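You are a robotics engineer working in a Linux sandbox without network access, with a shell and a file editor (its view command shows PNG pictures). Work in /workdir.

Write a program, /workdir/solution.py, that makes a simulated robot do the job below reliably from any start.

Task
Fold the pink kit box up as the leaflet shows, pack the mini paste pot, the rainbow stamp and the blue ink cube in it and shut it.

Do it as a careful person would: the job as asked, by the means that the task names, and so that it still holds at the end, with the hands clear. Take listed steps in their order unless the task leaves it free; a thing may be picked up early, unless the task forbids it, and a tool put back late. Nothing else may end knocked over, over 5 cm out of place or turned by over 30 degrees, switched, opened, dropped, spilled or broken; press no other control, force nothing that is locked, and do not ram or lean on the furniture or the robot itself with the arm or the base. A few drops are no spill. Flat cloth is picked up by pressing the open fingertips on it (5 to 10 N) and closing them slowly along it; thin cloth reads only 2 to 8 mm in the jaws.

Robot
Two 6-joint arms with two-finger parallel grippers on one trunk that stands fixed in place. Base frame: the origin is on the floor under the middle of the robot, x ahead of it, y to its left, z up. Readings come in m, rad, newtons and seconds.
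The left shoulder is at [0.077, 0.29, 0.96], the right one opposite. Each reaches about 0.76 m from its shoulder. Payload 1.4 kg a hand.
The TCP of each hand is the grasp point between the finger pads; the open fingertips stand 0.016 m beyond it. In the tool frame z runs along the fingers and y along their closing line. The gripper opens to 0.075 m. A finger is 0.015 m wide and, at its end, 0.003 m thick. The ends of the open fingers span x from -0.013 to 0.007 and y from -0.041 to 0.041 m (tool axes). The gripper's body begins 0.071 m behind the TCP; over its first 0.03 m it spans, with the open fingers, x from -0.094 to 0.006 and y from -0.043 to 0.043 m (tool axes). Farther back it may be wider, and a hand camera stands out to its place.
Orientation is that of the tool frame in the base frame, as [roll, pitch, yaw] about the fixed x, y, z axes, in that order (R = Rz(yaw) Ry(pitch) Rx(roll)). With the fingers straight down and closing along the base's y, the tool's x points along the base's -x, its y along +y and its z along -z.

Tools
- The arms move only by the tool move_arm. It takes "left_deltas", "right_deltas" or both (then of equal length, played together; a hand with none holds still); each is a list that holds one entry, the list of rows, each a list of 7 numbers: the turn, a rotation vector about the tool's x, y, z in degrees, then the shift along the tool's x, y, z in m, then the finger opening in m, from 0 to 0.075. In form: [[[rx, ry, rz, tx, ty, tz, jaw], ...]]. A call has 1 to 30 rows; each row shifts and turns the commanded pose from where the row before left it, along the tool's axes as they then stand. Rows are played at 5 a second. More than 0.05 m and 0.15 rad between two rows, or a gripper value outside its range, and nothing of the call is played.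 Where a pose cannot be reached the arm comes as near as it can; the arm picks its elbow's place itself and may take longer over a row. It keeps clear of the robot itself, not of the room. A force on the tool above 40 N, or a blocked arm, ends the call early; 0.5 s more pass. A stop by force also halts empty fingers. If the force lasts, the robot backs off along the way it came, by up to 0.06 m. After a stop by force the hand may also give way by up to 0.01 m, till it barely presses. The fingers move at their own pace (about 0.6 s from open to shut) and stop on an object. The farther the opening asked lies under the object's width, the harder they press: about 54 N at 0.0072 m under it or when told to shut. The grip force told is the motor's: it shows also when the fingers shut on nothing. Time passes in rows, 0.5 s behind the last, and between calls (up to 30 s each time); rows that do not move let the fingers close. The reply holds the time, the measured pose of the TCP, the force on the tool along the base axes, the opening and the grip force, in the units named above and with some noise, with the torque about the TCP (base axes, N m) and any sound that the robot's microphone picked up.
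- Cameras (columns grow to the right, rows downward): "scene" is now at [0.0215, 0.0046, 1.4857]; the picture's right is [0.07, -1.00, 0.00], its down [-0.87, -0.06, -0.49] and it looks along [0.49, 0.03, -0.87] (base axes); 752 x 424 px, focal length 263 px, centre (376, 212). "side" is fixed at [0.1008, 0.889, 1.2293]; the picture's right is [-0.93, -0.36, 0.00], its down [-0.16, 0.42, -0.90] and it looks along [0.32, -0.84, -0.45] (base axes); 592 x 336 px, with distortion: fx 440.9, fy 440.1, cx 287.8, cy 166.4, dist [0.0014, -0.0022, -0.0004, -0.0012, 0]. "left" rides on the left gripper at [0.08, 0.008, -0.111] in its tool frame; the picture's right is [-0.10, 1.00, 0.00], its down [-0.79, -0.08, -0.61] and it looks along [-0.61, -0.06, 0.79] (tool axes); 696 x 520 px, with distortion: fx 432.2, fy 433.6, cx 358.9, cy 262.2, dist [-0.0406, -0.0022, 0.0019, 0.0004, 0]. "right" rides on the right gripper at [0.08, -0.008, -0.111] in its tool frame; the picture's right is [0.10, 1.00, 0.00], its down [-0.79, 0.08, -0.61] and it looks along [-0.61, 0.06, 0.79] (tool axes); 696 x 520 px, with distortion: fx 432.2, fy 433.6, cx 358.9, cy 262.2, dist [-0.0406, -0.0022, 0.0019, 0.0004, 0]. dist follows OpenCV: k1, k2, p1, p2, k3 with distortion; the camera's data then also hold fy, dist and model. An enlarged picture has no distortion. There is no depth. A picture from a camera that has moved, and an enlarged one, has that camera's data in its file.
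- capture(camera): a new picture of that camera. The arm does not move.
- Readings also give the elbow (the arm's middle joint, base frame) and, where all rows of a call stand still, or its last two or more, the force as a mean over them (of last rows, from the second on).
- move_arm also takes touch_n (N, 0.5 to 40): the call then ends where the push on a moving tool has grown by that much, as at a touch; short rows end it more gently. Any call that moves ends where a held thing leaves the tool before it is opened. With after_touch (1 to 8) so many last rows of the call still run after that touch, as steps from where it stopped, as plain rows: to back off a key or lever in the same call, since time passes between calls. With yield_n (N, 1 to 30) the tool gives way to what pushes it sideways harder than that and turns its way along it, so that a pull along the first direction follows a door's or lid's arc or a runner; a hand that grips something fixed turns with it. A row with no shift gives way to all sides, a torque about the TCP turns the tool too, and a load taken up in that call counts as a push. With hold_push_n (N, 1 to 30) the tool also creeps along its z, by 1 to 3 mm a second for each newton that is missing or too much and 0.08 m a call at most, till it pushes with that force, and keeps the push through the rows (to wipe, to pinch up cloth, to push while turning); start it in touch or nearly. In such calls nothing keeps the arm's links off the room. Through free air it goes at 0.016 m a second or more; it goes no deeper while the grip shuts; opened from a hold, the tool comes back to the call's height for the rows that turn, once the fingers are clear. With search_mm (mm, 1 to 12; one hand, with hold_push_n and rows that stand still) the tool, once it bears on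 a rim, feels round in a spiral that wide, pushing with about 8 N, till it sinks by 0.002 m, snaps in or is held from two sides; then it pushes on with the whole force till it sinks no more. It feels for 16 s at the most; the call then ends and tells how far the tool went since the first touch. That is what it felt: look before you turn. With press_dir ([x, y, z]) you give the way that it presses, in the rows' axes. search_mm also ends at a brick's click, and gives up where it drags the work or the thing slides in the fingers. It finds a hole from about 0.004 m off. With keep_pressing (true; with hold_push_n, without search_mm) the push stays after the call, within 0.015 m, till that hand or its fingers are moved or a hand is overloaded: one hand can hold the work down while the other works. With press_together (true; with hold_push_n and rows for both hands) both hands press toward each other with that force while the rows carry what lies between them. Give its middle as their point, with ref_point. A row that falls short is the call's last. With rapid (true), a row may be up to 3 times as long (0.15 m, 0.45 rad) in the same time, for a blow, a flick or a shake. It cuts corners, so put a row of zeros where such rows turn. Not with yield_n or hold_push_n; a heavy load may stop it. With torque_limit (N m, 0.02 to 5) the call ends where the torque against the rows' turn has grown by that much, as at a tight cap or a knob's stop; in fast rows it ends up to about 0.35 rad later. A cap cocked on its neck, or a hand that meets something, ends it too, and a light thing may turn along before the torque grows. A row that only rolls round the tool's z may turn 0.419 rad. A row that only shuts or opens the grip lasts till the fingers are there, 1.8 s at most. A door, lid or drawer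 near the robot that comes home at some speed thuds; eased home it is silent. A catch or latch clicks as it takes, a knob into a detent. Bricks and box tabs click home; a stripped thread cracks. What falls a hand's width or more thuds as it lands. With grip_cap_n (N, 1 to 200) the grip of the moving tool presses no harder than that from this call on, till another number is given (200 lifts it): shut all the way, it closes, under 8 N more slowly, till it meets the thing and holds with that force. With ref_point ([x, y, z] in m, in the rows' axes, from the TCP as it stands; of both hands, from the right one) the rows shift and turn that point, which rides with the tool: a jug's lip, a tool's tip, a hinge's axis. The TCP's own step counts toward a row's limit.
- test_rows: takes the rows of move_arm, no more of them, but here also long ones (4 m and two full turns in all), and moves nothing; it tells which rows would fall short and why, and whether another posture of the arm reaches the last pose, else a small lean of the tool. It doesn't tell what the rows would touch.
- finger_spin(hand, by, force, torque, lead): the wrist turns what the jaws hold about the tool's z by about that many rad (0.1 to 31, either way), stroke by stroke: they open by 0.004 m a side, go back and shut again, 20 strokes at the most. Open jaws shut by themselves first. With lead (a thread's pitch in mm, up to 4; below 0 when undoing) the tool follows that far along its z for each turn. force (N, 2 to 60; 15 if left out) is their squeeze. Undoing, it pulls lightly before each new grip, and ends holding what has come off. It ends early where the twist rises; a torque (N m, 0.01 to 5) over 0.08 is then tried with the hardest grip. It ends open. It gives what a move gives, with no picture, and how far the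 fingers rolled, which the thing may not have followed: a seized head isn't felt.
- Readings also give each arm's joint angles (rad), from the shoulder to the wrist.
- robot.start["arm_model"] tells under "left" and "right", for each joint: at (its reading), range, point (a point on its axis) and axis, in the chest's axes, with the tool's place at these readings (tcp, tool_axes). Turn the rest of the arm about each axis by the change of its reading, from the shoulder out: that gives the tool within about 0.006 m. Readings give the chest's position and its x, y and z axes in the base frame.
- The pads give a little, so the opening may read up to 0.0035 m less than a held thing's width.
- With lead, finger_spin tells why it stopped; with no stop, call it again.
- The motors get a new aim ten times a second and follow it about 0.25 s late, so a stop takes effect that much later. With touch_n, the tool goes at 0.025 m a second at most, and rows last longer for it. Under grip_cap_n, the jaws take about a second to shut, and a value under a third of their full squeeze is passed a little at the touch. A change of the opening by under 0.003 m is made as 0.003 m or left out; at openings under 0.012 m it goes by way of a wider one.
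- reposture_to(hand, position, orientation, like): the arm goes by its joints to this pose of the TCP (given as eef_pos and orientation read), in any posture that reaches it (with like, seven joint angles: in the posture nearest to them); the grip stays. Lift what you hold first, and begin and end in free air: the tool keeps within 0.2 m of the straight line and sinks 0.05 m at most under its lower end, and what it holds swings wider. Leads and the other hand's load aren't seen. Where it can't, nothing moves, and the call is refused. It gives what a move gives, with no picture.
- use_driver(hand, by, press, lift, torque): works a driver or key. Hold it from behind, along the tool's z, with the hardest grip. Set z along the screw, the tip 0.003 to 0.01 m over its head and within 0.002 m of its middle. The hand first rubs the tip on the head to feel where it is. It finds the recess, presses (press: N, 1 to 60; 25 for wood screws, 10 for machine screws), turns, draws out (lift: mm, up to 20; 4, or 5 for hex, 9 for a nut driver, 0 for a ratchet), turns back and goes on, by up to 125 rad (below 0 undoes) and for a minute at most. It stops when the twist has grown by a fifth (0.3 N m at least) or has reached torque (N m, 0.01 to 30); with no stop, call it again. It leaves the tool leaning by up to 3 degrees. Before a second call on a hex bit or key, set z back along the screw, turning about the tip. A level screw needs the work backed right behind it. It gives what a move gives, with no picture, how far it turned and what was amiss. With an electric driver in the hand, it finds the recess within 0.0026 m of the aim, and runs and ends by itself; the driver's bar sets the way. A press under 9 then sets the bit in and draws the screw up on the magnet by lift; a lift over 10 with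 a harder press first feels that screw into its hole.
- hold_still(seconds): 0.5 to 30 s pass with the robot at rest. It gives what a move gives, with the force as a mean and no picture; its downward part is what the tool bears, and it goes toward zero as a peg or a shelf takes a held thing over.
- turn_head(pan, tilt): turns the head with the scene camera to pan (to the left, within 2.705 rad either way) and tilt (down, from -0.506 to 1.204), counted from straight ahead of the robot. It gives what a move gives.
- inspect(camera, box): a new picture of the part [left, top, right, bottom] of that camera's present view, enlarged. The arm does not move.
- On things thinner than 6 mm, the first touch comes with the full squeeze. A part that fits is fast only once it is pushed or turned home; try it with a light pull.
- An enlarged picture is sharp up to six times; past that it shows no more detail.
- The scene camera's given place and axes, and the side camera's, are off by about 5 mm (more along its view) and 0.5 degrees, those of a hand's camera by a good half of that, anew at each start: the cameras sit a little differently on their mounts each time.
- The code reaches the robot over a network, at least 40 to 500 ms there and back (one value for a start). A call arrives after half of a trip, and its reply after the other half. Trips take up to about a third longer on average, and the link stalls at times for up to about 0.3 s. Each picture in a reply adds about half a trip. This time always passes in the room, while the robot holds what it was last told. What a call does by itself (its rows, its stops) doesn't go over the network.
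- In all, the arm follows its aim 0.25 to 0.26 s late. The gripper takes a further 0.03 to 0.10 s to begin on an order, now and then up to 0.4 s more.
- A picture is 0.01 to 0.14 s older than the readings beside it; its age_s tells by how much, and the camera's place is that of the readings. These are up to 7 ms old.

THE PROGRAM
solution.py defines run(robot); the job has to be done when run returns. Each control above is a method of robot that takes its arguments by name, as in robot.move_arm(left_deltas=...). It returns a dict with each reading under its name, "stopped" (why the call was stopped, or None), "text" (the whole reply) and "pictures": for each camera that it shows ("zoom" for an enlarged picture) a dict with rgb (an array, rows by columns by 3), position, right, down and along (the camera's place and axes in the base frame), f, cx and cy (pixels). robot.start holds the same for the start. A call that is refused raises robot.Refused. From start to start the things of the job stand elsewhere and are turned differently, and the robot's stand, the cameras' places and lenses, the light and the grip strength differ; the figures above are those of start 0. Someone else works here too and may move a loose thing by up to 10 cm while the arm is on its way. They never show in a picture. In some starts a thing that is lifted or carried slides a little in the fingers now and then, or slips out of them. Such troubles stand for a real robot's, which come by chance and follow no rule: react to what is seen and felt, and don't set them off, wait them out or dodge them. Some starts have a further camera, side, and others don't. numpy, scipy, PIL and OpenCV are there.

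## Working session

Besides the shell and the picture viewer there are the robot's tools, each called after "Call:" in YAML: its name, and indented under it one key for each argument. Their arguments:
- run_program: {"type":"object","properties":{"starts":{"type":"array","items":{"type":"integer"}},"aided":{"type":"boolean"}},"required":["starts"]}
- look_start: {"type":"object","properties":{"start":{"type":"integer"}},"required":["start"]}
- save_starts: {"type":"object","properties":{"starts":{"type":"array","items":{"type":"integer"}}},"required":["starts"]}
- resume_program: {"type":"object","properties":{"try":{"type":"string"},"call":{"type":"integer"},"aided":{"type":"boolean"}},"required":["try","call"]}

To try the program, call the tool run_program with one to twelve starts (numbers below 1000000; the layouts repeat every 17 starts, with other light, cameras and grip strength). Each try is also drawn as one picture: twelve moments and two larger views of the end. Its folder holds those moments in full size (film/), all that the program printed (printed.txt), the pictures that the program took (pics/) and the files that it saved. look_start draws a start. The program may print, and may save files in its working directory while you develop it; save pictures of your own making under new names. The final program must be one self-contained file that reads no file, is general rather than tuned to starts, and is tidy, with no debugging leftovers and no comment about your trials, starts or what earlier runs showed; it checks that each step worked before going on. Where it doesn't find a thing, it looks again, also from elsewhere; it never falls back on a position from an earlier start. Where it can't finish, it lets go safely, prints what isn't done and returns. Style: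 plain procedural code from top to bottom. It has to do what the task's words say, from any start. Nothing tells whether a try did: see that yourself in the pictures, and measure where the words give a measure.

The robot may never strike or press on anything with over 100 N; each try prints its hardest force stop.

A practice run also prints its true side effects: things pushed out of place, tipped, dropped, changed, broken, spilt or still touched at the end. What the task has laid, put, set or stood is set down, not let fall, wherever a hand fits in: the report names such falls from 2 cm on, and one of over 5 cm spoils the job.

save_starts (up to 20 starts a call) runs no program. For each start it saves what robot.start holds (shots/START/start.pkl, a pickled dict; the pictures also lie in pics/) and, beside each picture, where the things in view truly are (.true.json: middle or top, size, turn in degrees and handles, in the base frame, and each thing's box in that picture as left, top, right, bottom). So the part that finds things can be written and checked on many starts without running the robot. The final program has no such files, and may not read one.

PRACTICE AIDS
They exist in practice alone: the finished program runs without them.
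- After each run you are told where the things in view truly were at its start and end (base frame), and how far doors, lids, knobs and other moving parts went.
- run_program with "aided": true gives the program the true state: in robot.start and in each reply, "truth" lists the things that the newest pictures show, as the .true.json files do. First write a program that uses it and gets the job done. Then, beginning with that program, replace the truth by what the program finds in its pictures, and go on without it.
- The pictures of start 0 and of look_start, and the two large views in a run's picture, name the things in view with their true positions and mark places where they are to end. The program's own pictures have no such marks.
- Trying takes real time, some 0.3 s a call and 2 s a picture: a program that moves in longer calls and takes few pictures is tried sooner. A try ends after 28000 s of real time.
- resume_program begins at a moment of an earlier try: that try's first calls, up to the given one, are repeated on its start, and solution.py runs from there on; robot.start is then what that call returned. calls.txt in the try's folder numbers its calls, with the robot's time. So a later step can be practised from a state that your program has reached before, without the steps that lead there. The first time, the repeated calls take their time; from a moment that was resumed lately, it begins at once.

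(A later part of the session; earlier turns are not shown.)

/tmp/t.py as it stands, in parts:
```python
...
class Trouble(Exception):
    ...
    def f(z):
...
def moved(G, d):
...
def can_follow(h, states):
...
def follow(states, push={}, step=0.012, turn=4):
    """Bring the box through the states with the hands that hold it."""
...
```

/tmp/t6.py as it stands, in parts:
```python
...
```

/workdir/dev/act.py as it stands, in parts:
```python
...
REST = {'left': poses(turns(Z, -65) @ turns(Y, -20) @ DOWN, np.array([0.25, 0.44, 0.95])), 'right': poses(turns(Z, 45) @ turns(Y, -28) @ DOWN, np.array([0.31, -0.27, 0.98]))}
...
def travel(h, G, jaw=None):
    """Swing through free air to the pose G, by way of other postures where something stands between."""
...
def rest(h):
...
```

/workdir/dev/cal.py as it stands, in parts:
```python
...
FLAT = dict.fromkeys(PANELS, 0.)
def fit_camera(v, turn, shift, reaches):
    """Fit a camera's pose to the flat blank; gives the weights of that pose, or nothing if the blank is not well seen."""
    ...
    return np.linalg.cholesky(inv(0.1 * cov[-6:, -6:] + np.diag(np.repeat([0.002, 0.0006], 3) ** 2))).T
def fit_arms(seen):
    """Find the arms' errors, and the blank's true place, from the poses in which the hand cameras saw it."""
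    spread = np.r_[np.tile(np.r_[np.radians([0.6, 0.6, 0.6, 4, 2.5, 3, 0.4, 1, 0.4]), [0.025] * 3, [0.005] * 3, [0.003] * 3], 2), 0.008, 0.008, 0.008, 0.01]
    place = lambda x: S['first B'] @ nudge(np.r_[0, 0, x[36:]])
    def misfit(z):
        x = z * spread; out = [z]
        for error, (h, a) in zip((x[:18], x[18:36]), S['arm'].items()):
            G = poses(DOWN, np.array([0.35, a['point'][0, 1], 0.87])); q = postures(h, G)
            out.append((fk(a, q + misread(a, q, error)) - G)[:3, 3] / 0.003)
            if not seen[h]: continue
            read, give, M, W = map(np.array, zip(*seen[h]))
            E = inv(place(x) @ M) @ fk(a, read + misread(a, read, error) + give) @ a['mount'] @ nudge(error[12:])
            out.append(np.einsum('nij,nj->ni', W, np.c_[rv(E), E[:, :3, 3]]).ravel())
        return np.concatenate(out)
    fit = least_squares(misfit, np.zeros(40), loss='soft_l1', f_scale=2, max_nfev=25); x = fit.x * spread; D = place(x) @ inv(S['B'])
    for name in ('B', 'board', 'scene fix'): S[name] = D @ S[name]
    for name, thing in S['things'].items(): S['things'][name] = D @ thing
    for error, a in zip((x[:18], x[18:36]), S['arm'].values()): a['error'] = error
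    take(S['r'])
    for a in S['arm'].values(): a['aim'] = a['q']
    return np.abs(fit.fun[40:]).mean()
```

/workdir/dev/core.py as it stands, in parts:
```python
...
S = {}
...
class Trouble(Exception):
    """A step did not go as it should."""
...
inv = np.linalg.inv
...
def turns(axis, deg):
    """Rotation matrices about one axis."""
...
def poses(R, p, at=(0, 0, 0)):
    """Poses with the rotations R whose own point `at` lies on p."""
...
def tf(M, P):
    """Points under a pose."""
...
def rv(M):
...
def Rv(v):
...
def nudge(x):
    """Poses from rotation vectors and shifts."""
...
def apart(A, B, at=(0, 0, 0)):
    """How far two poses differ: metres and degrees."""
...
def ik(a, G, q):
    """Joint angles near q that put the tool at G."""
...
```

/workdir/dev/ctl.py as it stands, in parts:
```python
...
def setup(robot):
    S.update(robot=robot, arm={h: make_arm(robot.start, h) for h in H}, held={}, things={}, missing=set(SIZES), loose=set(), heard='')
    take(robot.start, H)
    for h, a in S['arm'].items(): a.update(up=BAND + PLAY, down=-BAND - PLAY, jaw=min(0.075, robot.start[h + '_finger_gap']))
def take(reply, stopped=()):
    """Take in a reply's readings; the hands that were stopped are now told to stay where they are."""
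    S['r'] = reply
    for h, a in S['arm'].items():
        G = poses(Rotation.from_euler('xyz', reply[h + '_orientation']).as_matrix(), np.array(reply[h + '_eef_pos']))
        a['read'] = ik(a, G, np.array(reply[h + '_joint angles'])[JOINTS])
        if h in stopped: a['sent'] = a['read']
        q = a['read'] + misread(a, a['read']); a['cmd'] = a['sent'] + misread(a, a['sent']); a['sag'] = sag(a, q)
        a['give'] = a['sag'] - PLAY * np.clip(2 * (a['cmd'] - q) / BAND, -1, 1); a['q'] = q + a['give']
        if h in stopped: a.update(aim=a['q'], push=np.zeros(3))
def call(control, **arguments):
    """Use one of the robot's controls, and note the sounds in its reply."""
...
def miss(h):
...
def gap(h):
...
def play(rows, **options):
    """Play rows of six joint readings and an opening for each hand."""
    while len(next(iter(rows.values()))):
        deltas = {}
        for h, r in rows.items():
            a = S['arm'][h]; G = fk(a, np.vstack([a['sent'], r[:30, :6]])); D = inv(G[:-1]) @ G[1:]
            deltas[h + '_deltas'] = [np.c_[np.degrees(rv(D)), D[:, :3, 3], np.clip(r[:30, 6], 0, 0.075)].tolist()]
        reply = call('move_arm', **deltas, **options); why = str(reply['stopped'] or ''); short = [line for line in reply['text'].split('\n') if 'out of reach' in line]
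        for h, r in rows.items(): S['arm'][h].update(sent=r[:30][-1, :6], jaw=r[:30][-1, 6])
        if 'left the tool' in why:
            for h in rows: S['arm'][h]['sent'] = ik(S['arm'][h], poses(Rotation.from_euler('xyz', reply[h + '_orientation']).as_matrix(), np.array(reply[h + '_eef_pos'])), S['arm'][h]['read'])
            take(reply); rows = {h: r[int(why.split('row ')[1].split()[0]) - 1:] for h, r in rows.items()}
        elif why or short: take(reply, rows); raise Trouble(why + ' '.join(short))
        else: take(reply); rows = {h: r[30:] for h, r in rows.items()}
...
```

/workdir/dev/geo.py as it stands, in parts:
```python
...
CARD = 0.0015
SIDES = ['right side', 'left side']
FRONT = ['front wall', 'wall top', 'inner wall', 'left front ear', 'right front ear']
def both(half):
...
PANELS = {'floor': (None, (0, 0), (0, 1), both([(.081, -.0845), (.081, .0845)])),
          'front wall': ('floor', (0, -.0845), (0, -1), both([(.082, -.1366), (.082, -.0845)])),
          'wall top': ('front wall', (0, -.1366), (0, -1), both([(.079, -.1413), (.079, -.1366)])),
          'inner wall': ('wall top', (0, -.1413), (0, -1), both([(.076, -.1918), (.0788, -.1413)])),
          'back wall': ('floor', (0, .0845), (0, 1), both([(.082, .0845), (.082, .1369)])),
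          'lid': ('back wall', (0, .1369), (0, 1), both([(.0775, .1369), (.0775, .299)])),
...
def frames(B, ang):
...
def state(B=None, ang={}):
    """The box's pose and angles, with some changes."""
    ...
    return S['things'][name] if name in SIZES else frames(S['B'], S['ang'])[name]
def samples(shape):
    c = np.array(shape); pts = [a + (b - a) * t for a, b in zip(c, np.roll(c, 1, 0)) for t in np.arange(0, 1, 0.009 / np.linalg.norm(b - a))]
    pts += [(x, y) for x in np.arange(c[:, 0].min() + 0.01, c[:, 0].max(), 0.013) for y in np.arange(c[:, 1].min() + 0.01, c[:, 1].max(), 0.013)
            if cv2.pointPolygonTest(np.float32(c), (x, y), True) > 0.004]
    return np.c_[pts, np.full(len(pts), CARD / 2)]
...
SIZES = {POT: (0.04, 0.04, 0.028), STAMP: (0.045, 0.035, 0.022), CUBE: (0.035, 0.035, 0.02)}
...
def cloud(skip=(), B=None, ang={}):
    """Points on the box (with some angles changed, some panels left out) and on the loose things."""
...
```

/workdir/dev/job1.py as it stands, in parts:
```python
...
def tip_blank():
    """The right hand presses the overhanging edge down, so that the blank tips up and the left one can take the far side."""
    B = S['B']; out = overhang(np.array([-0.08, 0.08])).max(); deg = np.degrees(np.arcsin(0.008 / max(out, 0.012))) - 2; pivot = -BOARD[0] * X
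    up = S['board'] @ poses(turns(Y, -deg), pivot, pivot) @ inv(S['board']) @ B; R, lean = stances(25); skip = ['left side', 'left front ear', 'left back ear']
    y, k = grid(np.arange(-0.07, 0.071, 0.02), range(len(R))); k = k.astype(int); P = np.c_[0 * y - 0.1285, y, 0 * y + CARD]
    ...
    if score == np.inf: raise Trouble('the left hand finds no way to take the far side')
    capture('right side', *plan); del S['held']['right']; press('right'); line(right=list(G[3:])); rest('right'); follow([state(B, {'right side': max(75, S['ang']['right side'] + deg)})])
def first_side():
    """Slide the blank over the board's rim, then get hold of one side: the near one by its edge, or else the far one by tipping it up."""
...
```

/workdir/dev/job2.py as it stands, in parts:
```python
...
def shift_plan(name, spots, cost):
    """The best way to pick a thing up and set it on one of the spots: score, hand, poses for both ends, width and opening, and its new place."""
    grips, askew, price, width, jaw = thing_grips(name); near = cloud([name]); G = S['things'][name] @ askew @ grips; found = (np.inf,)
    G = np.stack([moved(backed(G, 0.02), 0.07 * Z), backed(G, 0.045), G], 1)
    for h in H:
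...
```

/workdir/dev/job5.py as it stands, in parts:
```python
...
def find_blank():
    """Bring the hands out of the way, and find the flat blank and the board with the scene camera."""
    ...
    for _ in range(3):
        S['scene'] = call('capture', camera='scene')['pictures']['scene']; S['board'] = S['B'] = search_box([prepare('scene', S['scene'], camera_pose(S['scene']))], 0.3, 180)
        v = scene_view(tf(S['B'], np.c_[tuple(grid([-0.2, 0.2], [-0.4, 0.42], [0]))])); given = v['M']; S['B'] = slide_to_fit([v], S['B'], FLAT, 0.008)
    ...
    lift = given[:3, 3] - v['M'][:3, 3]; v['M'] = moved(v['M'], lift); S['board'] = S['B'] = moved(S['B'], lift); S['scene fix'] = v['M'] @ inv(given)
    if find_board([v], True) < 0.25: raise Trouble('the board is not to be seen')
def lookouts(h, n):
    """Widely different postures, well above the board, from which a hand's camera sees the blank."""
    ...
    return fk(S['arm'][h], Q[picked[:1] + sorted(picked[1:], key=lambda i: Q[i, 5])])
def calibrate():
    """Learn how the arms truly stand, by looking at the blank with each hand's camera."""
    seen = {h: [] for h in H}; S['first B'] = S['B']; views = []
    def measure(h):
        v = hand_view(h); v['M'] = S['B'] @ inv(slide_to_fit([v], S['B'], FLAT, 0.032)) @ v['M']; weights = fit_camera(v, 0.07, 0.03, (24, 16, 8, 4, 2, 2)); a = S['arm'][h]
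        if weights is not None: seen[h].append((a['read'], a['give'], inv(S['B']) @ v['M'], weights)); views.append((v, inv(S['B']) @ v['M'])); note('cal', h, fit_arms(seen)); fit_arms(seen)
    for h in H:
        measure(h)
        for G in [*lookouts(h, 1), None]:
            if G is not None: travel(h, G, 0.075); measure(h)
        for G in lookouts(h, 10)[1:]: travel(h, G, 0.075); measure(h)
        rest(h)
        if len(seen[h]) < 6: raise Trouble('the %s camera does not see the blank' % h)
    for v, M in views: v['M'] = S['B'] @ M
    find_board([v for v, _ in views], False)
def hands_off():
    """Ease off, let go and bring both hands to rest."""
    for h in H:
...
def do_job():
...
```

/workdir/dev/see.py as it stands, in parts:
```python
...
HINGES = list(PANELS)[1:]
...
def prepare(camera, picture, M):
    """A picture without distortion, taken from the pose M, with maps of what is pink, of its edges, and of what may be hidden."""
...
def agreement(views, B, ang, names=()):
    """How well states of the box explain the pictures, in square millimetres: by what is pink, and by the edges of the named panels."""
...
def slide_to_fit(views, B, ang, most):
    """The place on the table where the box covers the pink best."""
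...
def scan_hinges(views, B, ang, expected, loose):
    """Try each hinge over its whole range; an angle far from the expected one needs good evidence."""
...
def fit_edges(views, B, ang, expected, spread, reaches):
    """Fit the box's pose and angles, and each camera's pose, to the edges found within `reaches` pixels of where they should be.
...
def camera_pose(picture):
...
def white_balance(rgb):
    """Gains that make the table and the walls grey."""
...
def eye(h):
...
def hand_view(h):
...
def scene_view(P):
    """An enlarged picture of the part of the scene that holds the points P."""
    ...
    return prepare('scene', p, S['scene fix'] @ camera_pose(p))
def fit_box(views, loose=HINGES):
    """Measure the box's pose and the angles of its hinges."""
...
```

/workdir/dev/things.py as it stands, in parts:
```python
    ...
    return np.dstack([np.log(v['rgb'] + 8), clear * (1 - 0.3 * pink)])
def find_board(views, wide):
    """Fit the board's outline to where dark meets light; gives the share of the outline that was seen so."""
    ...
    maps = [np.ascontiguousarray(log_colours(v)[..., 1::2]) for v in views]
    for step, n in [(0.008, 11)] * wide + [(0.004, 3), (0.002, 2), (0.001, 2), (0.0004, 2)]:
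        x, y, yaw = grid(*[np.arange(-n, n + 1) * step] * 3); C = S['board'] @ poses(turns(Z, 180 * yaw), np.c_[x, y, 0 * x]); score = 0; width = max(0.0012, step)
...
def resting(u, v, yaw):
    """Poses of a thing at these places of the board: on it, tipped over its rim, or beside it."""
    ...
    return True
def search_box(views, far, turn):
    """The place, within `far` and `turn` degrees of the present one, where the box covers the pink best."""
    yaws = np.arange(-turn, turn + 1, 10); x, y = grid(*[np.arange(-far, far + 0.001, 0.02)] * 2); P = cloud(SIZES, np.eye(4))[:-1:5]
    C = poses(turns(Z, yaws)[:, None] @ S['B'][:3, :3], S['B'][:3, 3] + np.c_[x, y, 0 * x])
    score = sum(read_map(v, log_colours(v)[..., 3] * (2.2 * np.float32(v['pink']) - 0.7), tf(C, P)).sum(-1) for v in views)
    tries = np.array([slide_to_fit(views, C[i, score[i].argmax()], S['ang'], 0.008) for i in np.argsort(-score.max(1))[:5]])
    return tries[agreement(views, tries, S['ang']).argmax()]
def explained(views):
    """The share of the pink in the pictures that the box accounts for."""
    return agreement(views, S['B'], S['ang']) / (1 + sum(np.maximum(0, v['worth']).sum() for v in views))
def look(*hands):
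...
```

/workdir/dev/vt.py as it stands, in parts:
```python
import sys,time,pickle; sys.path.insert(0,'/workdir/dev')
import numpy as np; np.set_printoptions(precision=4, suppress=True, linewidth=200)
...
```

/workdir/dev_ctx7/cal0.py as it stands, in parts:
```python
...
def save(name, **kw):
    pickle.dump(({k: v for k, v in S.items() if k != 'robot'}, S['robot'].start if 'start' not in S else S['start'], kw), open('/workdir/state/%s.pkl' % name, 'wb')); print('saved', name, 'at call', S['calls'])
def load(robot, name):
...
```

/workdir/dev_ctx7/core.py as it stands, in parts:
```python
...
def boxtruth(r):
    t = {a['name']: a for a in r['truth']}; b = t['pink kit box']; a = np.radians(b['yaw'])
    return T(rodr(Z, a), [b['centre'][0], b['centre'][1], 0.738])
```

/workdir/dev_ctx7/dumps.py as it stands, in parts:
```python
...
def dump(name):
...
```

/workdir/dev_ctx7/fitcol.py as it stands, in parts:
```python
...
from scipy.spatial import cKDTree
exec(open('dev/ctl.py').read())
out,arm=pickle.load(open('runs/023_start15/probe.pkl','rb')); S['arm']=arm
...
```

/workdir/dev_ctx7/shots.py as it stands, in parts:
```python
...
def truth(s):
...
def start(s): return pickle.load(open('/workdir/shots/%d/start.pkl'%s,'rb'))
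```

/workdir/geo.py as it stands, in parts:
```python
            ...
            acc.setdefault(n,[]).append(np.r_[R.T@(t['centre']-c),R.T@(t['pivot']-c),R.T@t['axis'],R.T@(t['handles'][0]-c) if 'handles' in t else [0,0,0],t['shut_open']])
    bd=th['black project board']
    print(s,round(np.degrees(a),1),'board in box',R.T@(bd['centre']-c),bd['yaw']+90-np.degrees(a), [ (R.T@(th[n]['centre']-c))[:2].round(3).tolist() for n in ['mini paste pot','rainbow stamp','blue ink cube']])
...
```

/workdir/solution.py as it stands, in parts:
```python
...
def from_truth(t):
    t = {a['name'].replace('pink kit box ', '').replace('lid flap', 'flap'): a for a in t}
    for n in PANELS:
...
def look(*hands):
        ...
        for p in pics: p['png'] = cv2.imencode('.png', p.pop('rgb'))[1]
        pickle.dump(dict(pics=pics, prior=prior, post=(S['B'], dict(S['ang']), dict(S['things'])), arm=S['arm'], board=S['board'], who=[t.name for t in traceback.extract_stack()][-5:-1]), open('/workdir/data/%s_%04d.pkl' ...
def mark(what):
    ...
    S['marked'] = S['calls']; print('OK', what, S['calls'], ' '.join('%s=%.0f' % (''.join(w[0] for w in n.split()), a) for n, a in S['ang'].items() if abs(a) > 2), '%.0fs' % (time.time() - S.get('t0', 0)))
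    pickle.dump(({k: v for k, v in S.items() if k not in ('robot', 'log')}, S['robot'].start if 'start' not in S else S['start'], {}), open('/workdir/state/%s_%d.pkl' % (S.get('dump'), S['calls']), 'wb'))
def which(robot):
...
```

```bash
cd /workdir; python3 - <<'E'
s=open('dev/job5.py').read()
i=s.index('def calibrate'); j=s.index('def hands_off')
s=s[:i]+'''def calibrate():
    """Learn how the arms truly stand, by looking at the blank with each hand's camera; a hand starts anew if the blank was moved meanwhile."""
    seen = {h: [] for h in H}; first = S['scene fix']; views = []
    for h in H:
        for _ in range(3):
            seen[h], own, a = [], [], S['arm'][h]
            for G in [REST[h], *lookouts(h, 10)]:
                travel(h, G, 0.075); v = hand_view(h); v['M'] = S['B'] @ inv(slide_to_fit([v], S['B'], FLAT, 0.032)) @ v['M']; weights = fit_camera(v, 0.07, 0.03, (24, 16, 8, 4, 2, 2))
                if weights is None: note('no fit'); continue
                v['M'] = inv(S['scene fix']) @ v['M']; seen[h].append((a['read'], a['give'], v['M'], weights)); own.append(v); misfit = fit_arms(seen, first); note('cal', h, misfit)
            rest(h); was = S['B']; look()
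            if len(own) > 5 and apart(was, S['B'])[0] < 0.003: break
            a['error'] = np.zeros(18); take(S['r']); a['aim'] = a['q']
        else: raise Trouble('the %s camera does not see the blank' % h)
        views += own
    find_board([{**v, 'M': S['scene fix'] @ v['M']} for v in views], False); look(*H)
'''+s[j:]
open('dev/job5.py','w').write(s)
s=open('dev/cal.py').read()
s=s.replace('def fit_arms(seen):','def fit_arms(seen, first):').replace("Find the arms' errors, and the blank's true place, from the poses in which the hand cameras saw it.","Find the arms' errors, and the scene camera's (first guess: `first`), from the poses in which the hand cameras saw the blank.")
s=s.replace("place = lambda x: S['first B'] @ nudge(np.r_[0, 0, x[36:]])","middle = S['B'][:3, 3]; place = lambda x: poses(Rv(x[36] * Z), middle + x[37:], middle) @ first")
s=s.replace("D = place(x) @ inv(S['B'])","D = place(x) @ inv(S['scene fix'])")
open('dev/cal.py','w').write(s)
s=open('dev/see.py').read()
i=s.index('def fit_box')
s=s[:i]+'''def fit_box(views):
    """Measure the box's pose and the angles of the hinges that have been worked on."""
    B, ang, loose = S['B'], S['ang'], S['loose']; homes = [v['M'] for v in views]; cameras = np.concatenate([np.repeat([0.005, 0.0012] if v['camera'] in H else [0.0005, 0.0004], 3) for v in views])
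    hinges = np.radians([0 if n not in loose else 3 if n == 'wall top' else 8 for n in HINGES]); pose = [0.04, 0.04, 0.05, 0.006, 0.006, 0.004] if S['held'] else [0, 0, 0.05, 0.006, 0.006, 0]
    if not S['held']:
        B = slide_to_fit(views, poses(turns(Z, np.degrees(np.arctan2(B[1, 0], B[0, 0]))), np.r_[B[:2, 3], S['board'][2, 3]]), ang, 0.016)
        if explained(views, B, ang) < 0.75: B = search_box(views, B, 0.12, 40)
    for reaches in ((8, 4), (4, 2)):
        ang = scan_hinges(views, B, ang, S['ang'], loose)
        for v, M in zip(views, homes): v['M'] = M
        B, new, cov, _ = fit_edges(views, B, ang, (B, ang), np.r_[pose, hinges, cameras], reaches)
        ang.update({n: new[n] for n, var in zip(HINGES, np.diag(cov)[6:]) if var < np.radians(4) ** 2})
    S['B'], S['ang'] = B, ang
'''
open('dev/see.py','w').write(s)
s=open('dev/things.py').read()
s=s.replace('def search_box(views, far, turn):','def search_box(views, B, far, turn):').replace("of the present one,","of B,").replace("@ S['B'][:3, :3], S['B'][:3, 3] + np.c_[x, y, 0 * x])","@ B[:3, :3], B[:3, 3] + np.c_[x, y, 0 * x])")
s=s.replace("tries = np.array([slide_to_fit(views, C[i, score[i].argmax()], S['ang'], 0.008) for i in np.argsort(-score.max(1))[:5]])","tries = np.array([B] + [slide_to_fit(views, C[i, score[i].argmax()], S['ang'], 0.008) for i in np.argsort(-score.max(1))[:5]])")
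s=s.replace('def explained(views):','def explained(views, B, ang):').replace("agreement(views, S['B'], S['ang']) / (1","agreement(views, B, ang) / (1")
open('dev/things.py','w').write(s)
s=open('dev/job5.py').read()
s=s.replace("camera_pose(S['scene']))], 0.3, 180)","camera_pose(S['scene']))], S['B'], 0.3, 180)")
open('dev/job5.py','w').write(s)
s=open('dev/ctl.py').read()
s=s.replace("    take(robot.start, H)\n","    S['balance'] = {c: white_balance(robot.start['pictures'][c]['rgb']) for c in ('scene', *H)}; take(robot.start, H)\n")
s=s.replace("jaw=min(0.075, robot.start[h + '_finger_gap']))","jaw=min(0.075, gap(h)), mount=inv(read_pose(robot.start, h)) @ camera_pose(robot.start['pictures'][h]))")
s=s.replace("def take(","def read_pose(reply, h):\n    return poses(Rotation.from_euler('xyz', reply[h + '_orientation']).as_matrix(), np.array(reply[h + '_eef_pos']))\ndef take(")
s=s.replace("""        G = poses(Rotation.from_euler('xyz', reply[h + '_orientation']).as_matrix(), np.array(reply[h + '_eef_pos']))
        a['read'] = ik(a, G,""","""        a['read'] = ik(a, read_pose(reply, h),""")
s=s.replace("poses(Rotation.from_euler('xyz', reply[h + '_orientation']).as_matrix(), np.array(reply[h + '_eef_pos'])), S['arm']","read_pose(reply, h), S['arm']")
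open('dev/ctl.py','w').write(s)
E
cat > mk.sh <<'E'
#!/bin/bash
# usage: mk.sh [outfile] < body
o=${1:-solution.py}
(cd dev; cat core.py ctl.py geo.py see.py cal.py things.py act.py job?.py dbg.py; cat) > $o; python3 -m py_compile $o
E
cat > dev/dbg.py <<'E'
import sys, time, pickle, copy, traceback; sys.path.insert(0, "/workdir/dev")
np.set_printoptions(precision=4, suppress=True, linewidth=200)
short = lambda n: ''.join(w[0] for w in n.split()) if n != 'flap' else 'flap'
def note(*a):
    if S.get('verbose', 1): print(*[round(float(x), 3) if isinstance(x, (float, np.floating)) else x for x in a])
def logcall(control, reply):
    S['calls'] = S.get('calls', 0) + 1
    if control in ('capture', 'inspect'):
        S.setdefault('pics', []).append(dict(next(iter(reply['pictures'].values())))); S.setdefault('truths', []).extend(reply.get('truth') or [])
    for l in reply['text'].split('\n'):
        if 'heard' in l: print('HEARD', S['calls'], l)
    if reply['stopped']: print('STOP', S['calls'], reply['stopped'])
def from_truth(t):
    t = {a['name'].replace('pink kit box ', '').replace('lid flap', 'flap'): a for a in t}; ang = {n: t[n]['now'] for n in PANELS if n in t and 'now' in t[n]}; out = {}
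    if 'pink kit box' in t:
        b = t['pink kit box']; B0 = poses(turns(Z, b['yaw']), np.array(b['centre']) - 0.001 * Z); flat = b['tilt'] == 0 and b['centre'][2] < 0.7395
        if flat: B0[2, 3] = 0.738
        ns = [n for n in PANELS if n in t and 'pivot' in t[n]]; mk = lambda x: B0 @ nudge(x * [1 - flat, 1 - flat, 1, 1, 1, 1 - flat])
        def res(x):
            F = frames(mk(x), {**S['ang'], **ang}); out = list(tf(mk(x), [0, 0, CARD / 2]) - b['centre'])
            for n in ns:
                d = tf(inv(F[PANELS[n][0]]), t[n]['pivot']) - np.r_[PANELS[n][1], CARD / 2]; c = np.cross(np.r_[PANELS[n][2], 0], Z)
                out += list(d - c * (d @ c) * ('ear' in n or 'wing' in n))
            return np.r_[out, x * 1e-3]
        out['B'] = mk(least_squares(res, np.zeros(6)).x)
    if 'black project board' in t: b = t['black project board']; out['board'] = poses(turns(Z, b['yaw'] + 90), np.r_[b['centre'][:2], 0.738])
    for n in SIZES:
        if n in t: out[n] = poses(turns(Z, t[n]['yaw']), np.array(t[n]['centre']) - SIZES[n][2] / 2 * Z)
    return ang, {k: S.get('gauge', np.eye(4)) @ M for k, M in out.items()}
def errors(ang, M, prior, seen=SIZES):
    out = []; bad = []; tot = lambda A, n: A[n] + A.get('wall top', 90) * (n == 'inner wall')
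    if 'B' in M:
        D = inv(M['B']) @ S['B']; d, r = apart(M['B'], S['B']); p = apart(M['B'], prior['B']); out.append('B %.0f/%.1f>%.0f/%.1f' % (1e3 * p[0], p[1], 1e3 * d, r))
        if d > 0.004 or r > 3: bad.append('B'); out.append('%s%s' % ((D[:3, 3] * 1e3).round().astype(int).tolist(), np.degrees(rv(D)).round().astype(int).tolist()))
    for n in ang:
        e = abs(tot(S['ang'], n) - tot(ang, n))
        if n != 'wall top' and e > 3: out.append('%s %.0f>%.0f(%.0f)' % (short(n), tot(prior['ang'], n), tot(S['ang'], n), tot(ang, n))); bad += [n] * bool(e > 7)
    for n in SIZES:
        if n in M:
            c = [0, 0, SIZES[n][2] / 2]; d = np.linalg.norm(tf(S['things'][n], c) - tf(M[n], c)) if n in S['things'] else 1
            if d > 0.004: out.append('%s %.0f%s' % (n.split()[-1], 1e3 * d, '' if n in seen else '?')); bad += [n] * bool(d > 0.008 and n in seen)
    return ' '.join(out), bad
def snapshot():
    s = {k: v for k, v in S.items() if k not in ('robot', 'pics', 'truths', 'scene', 'r')}; s['r'] = {k: v for k, v in S['r'].items() if k not in ('pictures', 'truth')}
    if 'scene' in S: s['scene'] = {**S['scene'], 'rgb': S['scene']['rgb'].shape}
    return copy.deepcopy(s)
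def restore(s, robot=None):
    S.clear(); S.update(copy.deepcopy(s), robot=robot); S['scene']['rgb'] = np.zeros(S['scene']['rgb'], np.uint8)
real_look = look
def look(*hands):
    if S.get('fake'): return list(SIZES)
    prior = snapshot(); S['pics'] = []; S['truths'] = []; seen = real_look(*hands); who = [t.name for t in traceback.extract_stack()][-4:-1]
    ang, M = from_truth(S['truths'])
    if 'gauge' not in S and 'B' in M: M = {k: S['B'] @ inv(M['B']) @ v for k, v in M.items()}
    text, bad = errors(ang, M, prior, seen); print('LOOK', S['calls'], ''.join(h[0] for h in hands), 'H' * len(S['held']), text, 'BAD' * bool(bad))
    if S.get('dump'):
        for p in S['pics']: p['png'] = cv2.imencode('.png', p.pop('rgb'))[1]
        pickle.dump(dict(pics=S['pics'], prior=prior, ang=ang, M=M, hands=hands, who=who), open('/workdir/data/%s_%04d.pkl' % (S['dump'], S['calls']), 'wb'))
    if S.get('crutch'):
        for n in bad:
            if n == 'B': S['B'] = M[n]
            elif n in SIZES: S['things'][n] = M[n]
            else: S['ang'].update({k: ang[k] for k in ([n, 'wall top'] if n == 'inner wall' else [n]) if k in ang})
    return seen
def mark(what):
    if S.get('fake') or S.get('marked') == S['calls']: return
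    S['marked'] = S['calls']; print('OK', what, S['calls'], ' '.join('%s=%.0f' % (short(n), a) for n, a in S['ang'].items() if abs(a) > 2), '%.0fs' % (time.time() - S.get('t0', 0)))
    pickle.dump(snapshot(), open('/workdir/state/%s_%d.pkl' % (S.get('dump'), S['calls']), 'wb'))
def load(robot, name):
    restore(pickle.load(open('/workdir/state/%s.pkl' % name, 'rb')), robot); S['t0'] = time.time()
def angles(*cameras):
    S['truths'] = []
    for c in cameras or ['scene']: call('capture', camera=c)
    ang, M = from_truth(S['truths']); S['pics'] = []; d, r = apart(M['B'], S['B']) if 'B' in M else (0, 0)
    return ' '.join('%s=%.0f' % (short(n), a) for n, a in ang.items() if abs(a) > 2 and short(n) in S.get('show', short(n)).split()) + ' B %.0f/%.0f' % (1e3 * d, r)
def rep(h, tag=''):
    if not S.get('fake'): print(' ', tag, S['calls'], *(miss(h) * 1e3).round(0).astype(int), 'g%.1f' % (1e3 * gap(h)), angles() if tag in S.get('reps', []) else '')
def which(robot):
    import shots
    p = np.array([a for a in robot.start['truth'] if a['name'] == 'pink kit box'][0]['centre'])
    return int(np.argmin([np.linalg.norm(p - shots.truth(s)['pink kit box']['centre']) for s in range(17)]))
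class Fake:
    def __init__(self, s):
        import shots; self.start = shots.start(s)
def fake(s):
    global send, settle, dwell, check_grip
    import shots
    def send(cmds, **kw):
        for h, c in cmds.items():
            a = S['arm'][h]; a['cmd'], a['jaw'] = c[-1]; a['q'] = a['aim']; S['r'][h + '_finger_gap'] = max(0.002, a['jaw'])
        S['rows'] = S.get('rows', 0) + len(c)
    settle = dwell = check_grip = lambda *a, **k: None
    if isinstance(s, str): load(None, s)
    else:
        S.clear(); setup(Fake(s)); S['ang'] = dict(FLAT); M = from_truth(shots.truth(s).values())[1]; S.update(B=M['B'], board=M['board'], missing=set())
        S['things'] = {n: resting(*tf(inv(S['board']), M[n][:3, 3])[:2, None], np.degrees(rv(inv(S['board']) @ M[n])[2:]))[0] for n in SIZES}
    S['fake'] = 1
def guard(f, *a):
    try: f(*a)
    except Trouble as e: print('TROUBLE', e, [t.name for t in traceback.extract_tb(e.__traceback__)][1:]); mark('trouble')
    except Exception: traceback.print_exc(file=sys.stdout)
def begin(robot, tag, **kw):
    setup(robot); s = which(robot); sys.stdout = open('/workdir/data/log_%s%d.txt' % (tag, s), 'w', buffering=1); S.update(calls=0, dump='%s%d' % (tag, s), t0=time.time(), **kw)
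    find_blank(); calibrate(); S['truths'] = []; scene_view(cloud()[:-1]); M = from_truth(S['truths'])[1]; S['gauge'] = S['B'] @ inv(M['B']); D = inv(S['gauge'] @ M['board']) @ S['board']
    print('gauge', (1e3 * (S['B'] - M['B'])[:3, 3]).round(1), 'board', (1e3 * D[:3, 3]).round(1), np.degrees(rv(D)[2]).round(2), *[np.degrees(a['error'][:6]).round(1) for a in S['arm'].values()]); mark('calibrated')
E
cat > dev/all.txt <<'E'
def mark(w): print('+',end='')
for s in eval(sys.argv[1]):
    fake(s); S['verbose']=len(sys.argv)>2; t=time.time(); print('--',s,end=' '); S['tries']=2
    try: rest('left'); rest('right'); do_job()
    except Trouble as e: print('TROUBLE',e)
    print('%.0fs'%(time.time()-t), S['rows'])
E
./mk.sh /tmp/t.py < dev/all.txt; OMP_NUM_THREADS=1 python3 /tmp/t.py '[5]' v 2>&1 | tail -70 | cut -c1-200 | tr '\n' ';'
```

```text
-- 5 +place 0.38 0.05 24.0;++== clear the blue ink cube;move blue ink cube right 0.0 0.0 [ 0.42 -0.26];+== start the sides;lift inf;lift 1.604;slide left 0.038 0.04 18.0 0.012;lift 1.604;prefold right side right left side 2.976 60;bend 114;+== fold the right side;side right side 140 3.047 left 18;bend 144;+== fold the left side;side left side 140 0.571 left 0;bend 144;+== fold the right front ear;sweep right front ear right 3.478 1.657;+== fold the right back ear;sweep right back ear left 2.552 1.343;+== fold the left front ear;sweep left front ear right 2.192 1.277;+== fold the left back ear;sweep left back ear left 5.661 2.565;+== roll the front wall;hold left side right 0.24;roll the inner wall right 0.50;squeeze the front wall right 0.12;brace left 0.98;++== refold the right back ear;hold front wall right 0.0;sweep right back ear left 1.899 1.631;+== refold the left back ear;sweep left back ear left 0.576 0.439;+== fold the right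 lid wing;+== fold the left lid wing;+== fold the flap;+== pack the mini paste pot;move mini paste pot right 0.61 14.03 [ 0.35 -0.  ];+== pack the rainbow stamp;move rainbow stamp right 0.917 6.0 [0.34 0.06];+== pack the blue ink cube;move blue ink cube right 0.823 6.0 [0.42 0.  ];+== shut the lid;shut the lid left 2.04;hold the tray right 0.00;tuck the flap in right 1.10;+15s 2713;
```

```bash
cd /workdir; (OMP_NUM_THREADS=1 python3 /tmp/t.py 'range(17)' > /tmp/all.log 2>&1 &) ; ./mk.sh /tmp/t6.py <<'E'
for s in range(17):
    fake(s); Bt,bt=S['B'],S['board']; S['things']={}; t=time.time(); S['B'] = poses(np.eye(3), np.array([0.4, 0.1, 0.74])); S['board'] = moved(S['B'], 0.2 * X); p=S['robot'].start['pictures']['scene']
    v=prepare('scene',p,camera_pose(p)); S['board']=S['B']=search_box([v],S['B'],.3,180); e1=apart(S['B'],Bt); v=prepare('scene',p,camera_pose(p)); ok=fit_camera(v,.02,.03,(8,4,2,2)) is not None; sh=find_board([v],True); D=inv(inv(Bt)@bt)@inv(S['B'])@S['board']
    print(s,'%.0f/%.0f'%(1e3*e1[0],e1[1]),ok,'%.2f'%sh,(1e3*D[:3,3]).round(1),np.degrees(rv(D)[2]).round(1),'%.1fs'%(time.time()-t))
E
OMP_NUM_THREADS=1 python3 /tmp/t6.py; sleep 200; cat /tmp/all.log
```

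```text
0 9/1 True 0.10 [-4.7  7.5  0. ] 0.4 1.6s
1 6/1 True 0.41 [-0.7 -4.9  0. ] 0.7 1.5s
2 140/177 False 0.19 [-4.5 69.7  0. ] -1.9 1.7s
3 13/0 True 0.33 [-2.9  4.2  0. ] -0.3 1.9s
4 7/1 True 0.31 [0.7 4.2 0. ] -0.7 1.9s
5 7/0 True 0.50 [-2.4 -5.2  0. ] 0.4 1.6s
6 9/0 True 0.46 [-1.9  2.3  0. ] -0.5 1.5s
7 18/0 True 0.48 [-2.9 -3.4  0. ] 0.5 1.6s
8 7/0 True 0.30 [-0.8 -2.   0. ] 0.3 1.6s
9 7/0 True 0.31 [ 0.4 -5.   0. ] -0.1 1.5s
10 8/1 True 0.59 [0.1 1.1 0. ] -0.5 1.8s
11 20/0 True 0.55 [-0.6 -5.9  0. ] 0.5 1.5s
12 2/0 True 0.28 [-3.5 -5.3  0. ] -0.0 1.5s
13 14/1 True 0.60 [-1.2  2.1  0. ] 0.1 1.7s
14 12/0 True 0.25 [-1.3  2.9  0. ] 0.5 1.5s
15 21/2 True 0.35 [-1.7 -5.9  0. ] -0.3 1.4s
16 15/0 True 0.44 [-1.6  1.   0. ] -0.3 1.5s
```

```bash
cd /workdir; python3 - <<'E'
s=open('dev/job5.py').read()
s=s.replace("""    for _ in range(3):
        S['scene'] = call('capture', camera='scene')['pictures']['scene']; S['board'] = S['B'] = search_box([prepare('scene', S['scene'], camera_pose(S['scene']))], S['B'], 0.3, 180)
""","""    for turn, most in ((0, 180), (180, 40), (0, 180)):
        S['scene'] = call('capture', camera='scene')['pictures']['scene']; v = prepare('scene', S['scene'], camera_pose(S['scene']))
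        S['board'] = S['B'] = search_box([v], S['B'] @ poses(turns(Z, turn), 0.15 * Y * (turn > 0)), 0.3, most)
""")
s=s.replace("""    if find_board([v], True) < 0.25: raise Trouble('the board is not to be seen')
""","""    find_board([v])
""")
s=s.replace("find_board([{**v, 'M': S['scene fix'] @ v['M']} for v in views], False); look(*H)","share = find_board([{**v, 'M': S['scene fix'] @ v['M']} for v in views]); note('board', share)\n    if share < 0.3: raise Trouble('the board is not to be seen')\n    look(*H)")
open('dev/job5.py','w').write(s)
s=open('dev/things.py').read()
s=s.replace("def find_board(views, wide):","def find_board(views):").replace("[(0.008, 11)] * wide + [(0.004, 3), (0.002, 2), (0.001, 2), (0.0004, 2)]","(0.009, 9), (0.004, 3), (0.002, 2), (0.001, 2), (0.0004, 2)")
open('dev/things.py','w').write(s)
E
cat > dev/fresh.txt <<'E'
def run(robot):
    guard(lambda: (begin(robot, 'e', tries=2, crutch=True, reps=['borne', 'squeezed', 'shut', 'down', 'open']), do_job()))
E
./mk.sh < dev/fresh.txt; sleep 100; cat /tmp/all.log
```

```text
-- 0 ++++++++++++++++++++++15s 2718
-- 1 ++++start the sides: the left hand cannot reach so far
++++++++++++++++++13s 2561
-- 2 ++++++++++++++++++++++15s 2782
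-- 3 ++++++++++++++++++++++15s 2860
-- 4 ++++++++++++++++++++++15s 2879
-- 5 ++++++++++++++++++++++16s 2713
-- 6 ++++++++++++++++++++++15s 2738
-- 7 ++++++++++++++++++++++14s 2787
-- 8 ++++start the sides: the left hand cannot reach so far
++++++++++++++++++13s 2691
-- 9 ++++start the sides: the left hand cannot reach so far
++++++++++++++++++12s 2590
-- 10 ++++++++++++++++++++++14s 2885
-- 11 ++++++++++++++++++++++15s 2657
-- 12 ++++++++++++++++++++++14s 2608
-- 13 ++++++++++++++++++++++14s 2984
-- 14 ++++++++++++++++++++pack the blue ink cube: no hand finds a way to move the blue ink cube
pack the blue ink cube: no hand finds a way to move the blue ink cube
TROUBLE pack the blue ink cube
15s 2451
-- 15 ++++++++++++++++++++++17s 2769
-- 16 ++++++++++++++++++++++16s 2826
```

Call:
run_program:
  starts: [5,2]
  aided: true

```text
start 5: the program ran to its end; ended at 159 s after 60 calls; force stops 0; side effects: none; picture: runs/054_start5/film.png
truly, at the start (base frame, m): pink kit box middle [0.432, 0.108, 0.739], turned 0.0 degrees; mini paste pot middle [0.266, -0.178, 0.749], turned -130.0 degrees; pink kit box inside top [0.432, 0.11, 0.74], turned 0.0 degrees; rainbow stamp middle [0.534, -0.234, 0.749], turned 17.0 degrees; blue ink cube middle [0.327, -0.089, 0.748], turned 0.0 degrees; pink kit box left side middle [0.325, 0.108, 0.739], turned to -0.0 degrees (shut 90.0, open 0.0); pink kit box left back ear middle [0.324, 0.218, 0.739], turned to 0.0 degrees (shut 90.0, open 0.0); pink kit box left front ear middle [0.325, -0.004, 0.739], turned to -0.0 degrees (shut 90.0, open 0.0); black project board middle [0.437, 0.12, 0.734], turned -90.0 degrees; pink kit box back wall middle [0.431, 0.219, 0.739], turned to -0.0 degrees (shut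 90.0, open 0.0); pink kit box front wall middle [0.432, -0.002, 0.739], turned to -0.0 degrees (shut 90.0, open 0.0); pink kit box inner wall middle [0.432, -0.059, 0.739], turned to -0.0 degrees (shut 90.0, open 0.0); pink kit box left lid wing middle [0.332, 0.329, 0.739], turned to 0.0 degrees (shut 90.0, open 0.0); pink kit box wall top middle [0.432, -0.031, 0.739], turned to -0.0 degrees (shut 90.0, open 0.0); pink kit box right side middle [0.539, 0.109, 0.739], turned to -0.0 degrees (shut 90.0, open 0.0); pink kit box lid middle [0.431, 0.326, 0.739], turned to 0.0 degrees (shut 90.0, open 0.0)
truly, at the end (base frame, m): pink kit box middle [0.432, 0.108, 0.739], turned 0.0 degrees; mini paste pot middle [0.266, -0.178, 0.749], turned -130.0 degrees; pink kit box inside top [0.432, 0.11, 0.74], turned 0.0 degrees; rainbow stamp middle [0.534, -0.234, 0.749], turned 17.0 degrees; blue ink cube middle [0.327, -0.089, 0.748], turned 0.0 degrees; pink kit box left lid wing middle [0.332, 0.329, 0.739], turned to 0.0 degrees (shut 90.0, open 0.0); pink kit box lid flap middle [0.43, 0.429, 0.739], turned to 0.0 degrees (shut 90.0, open 0.0); pink kit box lid middle [0.431, 0.326, 0.739], turned to 0.0 degrees (shut 90.0, open 0.0); pink kit box left back ear middle [0.324, 0.218, 0.739], turned to 0.0 degrees (shut 90.0, open 0.0); pink kit box inner wall middle [0.432, -0.059, 0.739], turned to -0.0 degrees (shut 90.0, open 0.0); red ribbon reel middle [0.55, -0.37, 0.739], turned -90.0 degrees; pink kit box left front ear middle [0.325, -0.004, 0.739], turned to -0.0 degrees (shut 90.0, open 0.0); pink kit box back wall middle [0.431, 0.219, 0.739], turned to -0.0 degrees (shut 90.0, open 0.0); pink kit box wall top middle [0.432, -0.031, 0.739], turned to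 -0.0 degrees (shut 90.0, open 0.0); pink kit box right lid wing middle [0.529, 0.33, 0.739], turned to 0.0 degrees (shut 90.0, open 0.0); pink kit box front wall middle [0.432, -0.002, 0.739], turned to -0.0 degrees (shut 90.0, open 0.0)
truly, parts that move: pink kit box left side turns from 90 (shut) to 0 (open) degrees: -0 at the start, -0 to -0 on the way, -0 at the end; pink kit box left back ear turns from 90 (shut) to 0 (open) degrees: 0 at the start, 0 to 0 on the way, 0 at the end; pink kit box left front ear turns from 90 (shut) to 0 (open) degrees: -0 at the start, -0 to -0 on the way, -0 at the end; pink kit box back wall turns from 90 (shut) to 0 (open) degrees: -0 at the start, -0 to -0 on the way, -0 at the end; pink kit box front wall turns from 90 (shut) to 0 (open) degrees: -0 at the start, -0 to -0 on the way, -0 at the end; pink kit box inner wall turns from 90 (shut) to 0 (open) degrees: -0 at the start, -0 to -0 on the way, -0 at the end; pink kit box left lid wing turns from 90 (shut) to 0 (open) degrees: 0 at the start, 0 to 0 on the way, 0 at the end; pink kit box wall top turns from 90 (shut) to 0 (open) degrees: -0 at the start, -0 to -0 on the way, -0 at the end

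start 2: the program ran to its end; ended at 147 s after 60 calls; force stops 0; side effects: none; picture: runs/054_start2/film.png
truly, at the start (base frame, m): pink kit box middle [0.35, 0.104, 0.739], turned 47.0 degrees; mini paste pot middle [0.586, 0.061, 0.752], turned -40.0 degrees; pink kit box inside top [0.349, 0.105, 0.74], turned 47.0 degrees; rainbow stamp middle [0.41, -0.118, 0.749], turned 60.0 degrees; blue ink cube middle [0.599, -0.055, 0.748], turned 25.0 degrees; pink kit box left front ear middle [0.359, -0.05, 0.739], turned to -0.0 degrees (shut 90.0, open 0.0); pink kit box left side middle [0.277, 0.025, 0.739], turned to -0.0 degrees (shut 90.0, open 0.0); pink kit box back wall middle [0.268, 0.179, 0.739], turned to -0.0 degrees (shut 90.0, open 0.0); black project board middle [0.345, 0.115, 0.734], turned -43.0 degrees; pink kit box right back ear middle [0.341, 0.257, 0.739], turned to 0.0 degrees (shut 90.0, open 0.0); pink kit box front wall middle [0.431, 0.029, 0.739], turned to -0.0 degrees (shut 90.0, open 0.0); pink kit box wall top middle [0.452, 0.01, 0.739], turned to -0.0 degrees (shut 90.0, open 0.0); pink kit box left back ear middle [0.196, 0.1, 0.739], turned to 0.0 degrees (shut 90.0, open 0.0); pink kit box inner wall middle [0.472, -0.009, 0.739], turned to -0.0 degrees (shut 90.0, open 0.0); pink kit box lid middle [0.19, 0.251, 0.739], turned to 0.0 degrees (shut 90.0, open 0.0); pink kit box right side middle [0.422, 0.183, 0.739], turned to -0.0 degrees (shut 90.0, open 0.0)
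truly, at the end (base frame, m): pink kit box middle [0.35, 0.104, 0.739], turned 47.0 degrees; mini paste pot middle [0.586, 0.061, 0.752], turned -40.0 degrees; pink kit box inside top [0.349, 0.105, 0.74], turned 47.0 degrees; rainbow stamp middle [0.41, -0.118, 0.749], turned 60.0 degrees; blue ink cube middle [0.599, -0.055, 0.748], turned 25.0 degrees; pink kit box right lid wing middle [0.253, 0.326, 0.739], turned to 0.0 degrees (shut 90.0, open 0.0); pink kit box lid flap middle [0.114, 0.321, 0.739], turned to 0.0 degrees (shut 90.0, open 0.0); shut purple tin middle [0.085, 0.552, 0.74], turned -33.0 degrees; shut green tin middle [0.164, 0.624, 0.74], turned -40.0 degrees; pink kit box lid middle [0.19, 0.251, 0.739], turned to 0.0 degrees (shut 90.0, open 0.0); pink kit box right back ear middle [0.341, 0.257, 0.739], turned to 0.0 degrees (shut 90.0, open 0.0); pink kit box left front ear middle [0.359, -0.05, 0.739], turned to -0.0 degrees (shut 90.0, open 0.0); shut orange tin middle [0.082, 0.636, 0.74], turned -65.0 degrees; pink kit box back wall middle [0.268, 0.179, 0.739], turned to -0.0 degrees (shut 90.0, open 0.0); pink kit box left lid wing middle [0.12, 0.182, 0.739], turned to 0.0 degrees (shut 90.0, open 0.0); pink kit box right side middle [0.422, 0.183, 0.739], turned to -0.0 degrees (shut 90.0, open 0.0)
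truly, parts that move: pink kit box left front ear turns from 90 (shut) to 0 (open) degrees: -0 at the start, -0 to -0 on the way, -0 at the end; pink kit box left side turns from 90 (shut) to 0 (open) degrees: -0 at the start, -0 to -0 on the way, -0 at the end; pink kit box back wall turns from 90 (shut) to 0 (open) degrees: -0 at the start, -0 to -0 on the way, -0 at the end; pink kit box right back ear turns from 90 (shut) to 0 (open) degrees: 0 at the start, 0 to 0 on the way, 0 at the end; pink kit box front wall turns from 90 (shut) to 0 (open) degrees: -0 at the start, -0 to -0 on the way, -0 at the end; pink kit box wall top turns from 90 (shut) to 0 (open) degrees: -0 at the start, -0 to -0 on the way, -0 at the end; pink kit box left back ear turns from 90 (shut) to 0 (open) degrees: 0 at the start, 0 to 0 on the way, 0 at the end; pink kit box inner wall turns from 90 (shut) to 0 (open) degrees: -0 at the start, -0 to -0 on the way, -0 at the end
```

```bash
cd /workdir; cat data/log_e5.txt | tr '\n' ';' | cut -c1-2500; echo; cat data/log_e2.txt | tr '\n' ';' | cut -c1-2500
```

```text
cal left 0.073;cal left 0.209;cal left 0.601;cal left 0.604;cal left 0.623;cal left 0.632;cal left 0.76;cal left 0.73;cal left 0.702;cal left 0.718;cal left 0.747;LOOK 30   B 0/0.0>0/0.0 ;cal right 0.693;cal right 0.675;cal right 0.689;cal right 0.685;cal right 0.692;cal right 0.688;cal right 0.7;cal right 0.726;cal right 0.754;cal right 0.768;cal right 0.754;LOOK 56   B 0/0.0>0/0.0 ;board 0.782;LOOK 59 lr  B 0/0.0>0/0.0 ;Traceback (most recent call last):;  File "solution.py", line 1278, in guard;    try: f(*a);         ~^^^^;  File "solution.py", line 1286, in <lambda>;    guard(lambda: (begin(robot, 'e', tries=2, crutch=True, reps=['borne', 'squeezed', 'shut', 'down', 'open']),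 do_job()));                   ~~~~~^^^^^^^^^^^^^^^^^^^^^^^^^^^^^^^^^^^^^^^^^^^^^^^^^^^^^^^^^^^^^^^^^^^^^^^^^^^^^^^^^^^^^^;  File "solution.py", line 1283, in begin;    find_blank(); calibrate(); S['truths'] = []; scene_view(cloud()[:-1]); M = from_truth(S['truths'])[1]; S['gauge'] = S['B'] @ inv(M['B']); D = inv(S['gauge'] @ M['board']) @ S['board'];                                                                                                                                                                   ~^^^^^^^^^;KeyError: 'board';

cal left 0.082;cal left 0.159;cal left 0.187;cal left 0.332;cal left 0.6;cal left 0.623;cal left 0.661;cal left 0.949;cal left 0.885;cal left 0.897;cal left 0.896;LOOK 31   B 0/0.0>0/0.0 pot 1000? ;cal right 0.847;cal right 0.798;cal right 0.768;cal right 0.786;cal right 0.792;cal right 0.776;cal right 0.782;cal right 0.804;no fit;cal right 0.834;cal right 0.835;LOOK 56   B 0/0.0>0/0.0 pot 1000? ;board 0.759;LOOK 59 lr  B 0/0.0>0/0.0 ;Traceback (most recent call last):;  File "solution.py", line 1278, in guard;    try: f(*a);         ~^^^^;  File "solution.py", line 1286, in <lambda>;    guard(lambda: (begin(robot, 'e', tries=2, crutch=True, reps=['borne', 'squeezed', 'shut', 'down', 'open']), do_job()));                   ~~~~~^^^^^^^^^^^^^^^^^^^^^^^^^^^^^^^^^^^^^^^^^^^^^^^^^^^^^^^^^^^^^^^^^^^^^^^^^^^^^^^^^^^^^^;  File "solution.py", line 1283, in begin;    find_blank(); calibrate(); S['truths'] = []; scene_view(cloud()[:-1]); M = from_truth(S['truths'])[1]; S['gauge'] = S['B'] @ inv(M['B']); D = inv(S['gauge'] @ M['board']) @ S['board'];                                                                                                                                                                   ~^^^^^^^^^;KeyError: 'board';
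```

```bash
cd /workdir; python3 - <<'E'
s=open('dev/job1.py').read()
s=s.replace("""rest('right'); follow([state(B, {'right side': max(75, S['ang']['right side'] + deg)})])
""","""rest('right')
    follow([s for s in [state(B, {'right side': deg}) for deg in range(76, 130, 8)] if can_follow('left', [s])][:1] or [state()])
""")
open('dev/job1.py','w').write(s)
s=open('dev/geo.py').read()
s=s.replace("def samples(shape)",'''def level(M, at=(0, 0, 0)):
    """A pose turned upright about its own point `at`."""
    return poses(turns(Z, np.degrees(np.arctan2(M[1, 0], M[0, 0]))), tf(M, at), at)
def samples(shape)''')
open('dev/geo.py','w').write(s)
s=open('dev/job2.py').read()
s=s.replace("G = S['things'][name] @ askew @ grips","G = level(S['things'][name], 0.012 * Z) @ askew @ grips")
open('dev/job2.py','w').write(s)
s=open('dev/see.py').read()
s=s.replace("poses(turns(Z, np.degrees(np.arctan2(B[1, 0], B[0, 0]))), np.r_[B[:2, 3], S['board'][2, 3]])","moved(level(B), (S['board'] - B)[2, 3] * Z)")
open('dev/see.py','w').write(s)
s=open('dev/dbg.py').read()
s=s.replace("M = from_truth(S['truths'])[1]; S['gauge']","M = from_truth(robot.start['truth'] + S['truths'])[1]; S['gauge']")
open('dev/dbg.py','w').write(s)
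E
./mk.sh /tmp/t.py < dev/all.txt; (OMP_NUM_THREADS=1 python3 /tmp/t.py '[1,8]' &  OMP_NUM_THREADS=1 python3 /tmp/t.py '[9,14]'; wait); ./mk.sh < dev/fresh.txt; ./v.sh 054_start2 'zoom|left|right' 3 .6 '-3:'
```

```text
-- 1 ++++++++++++++++++++++14s 2623
-- 8 ++++++++++++++++++++++15s 2749
-- 9 ++++++++++++++++++++++14s 2629
-- 14 ++++++++++++++++++++++17s 2848
3
```

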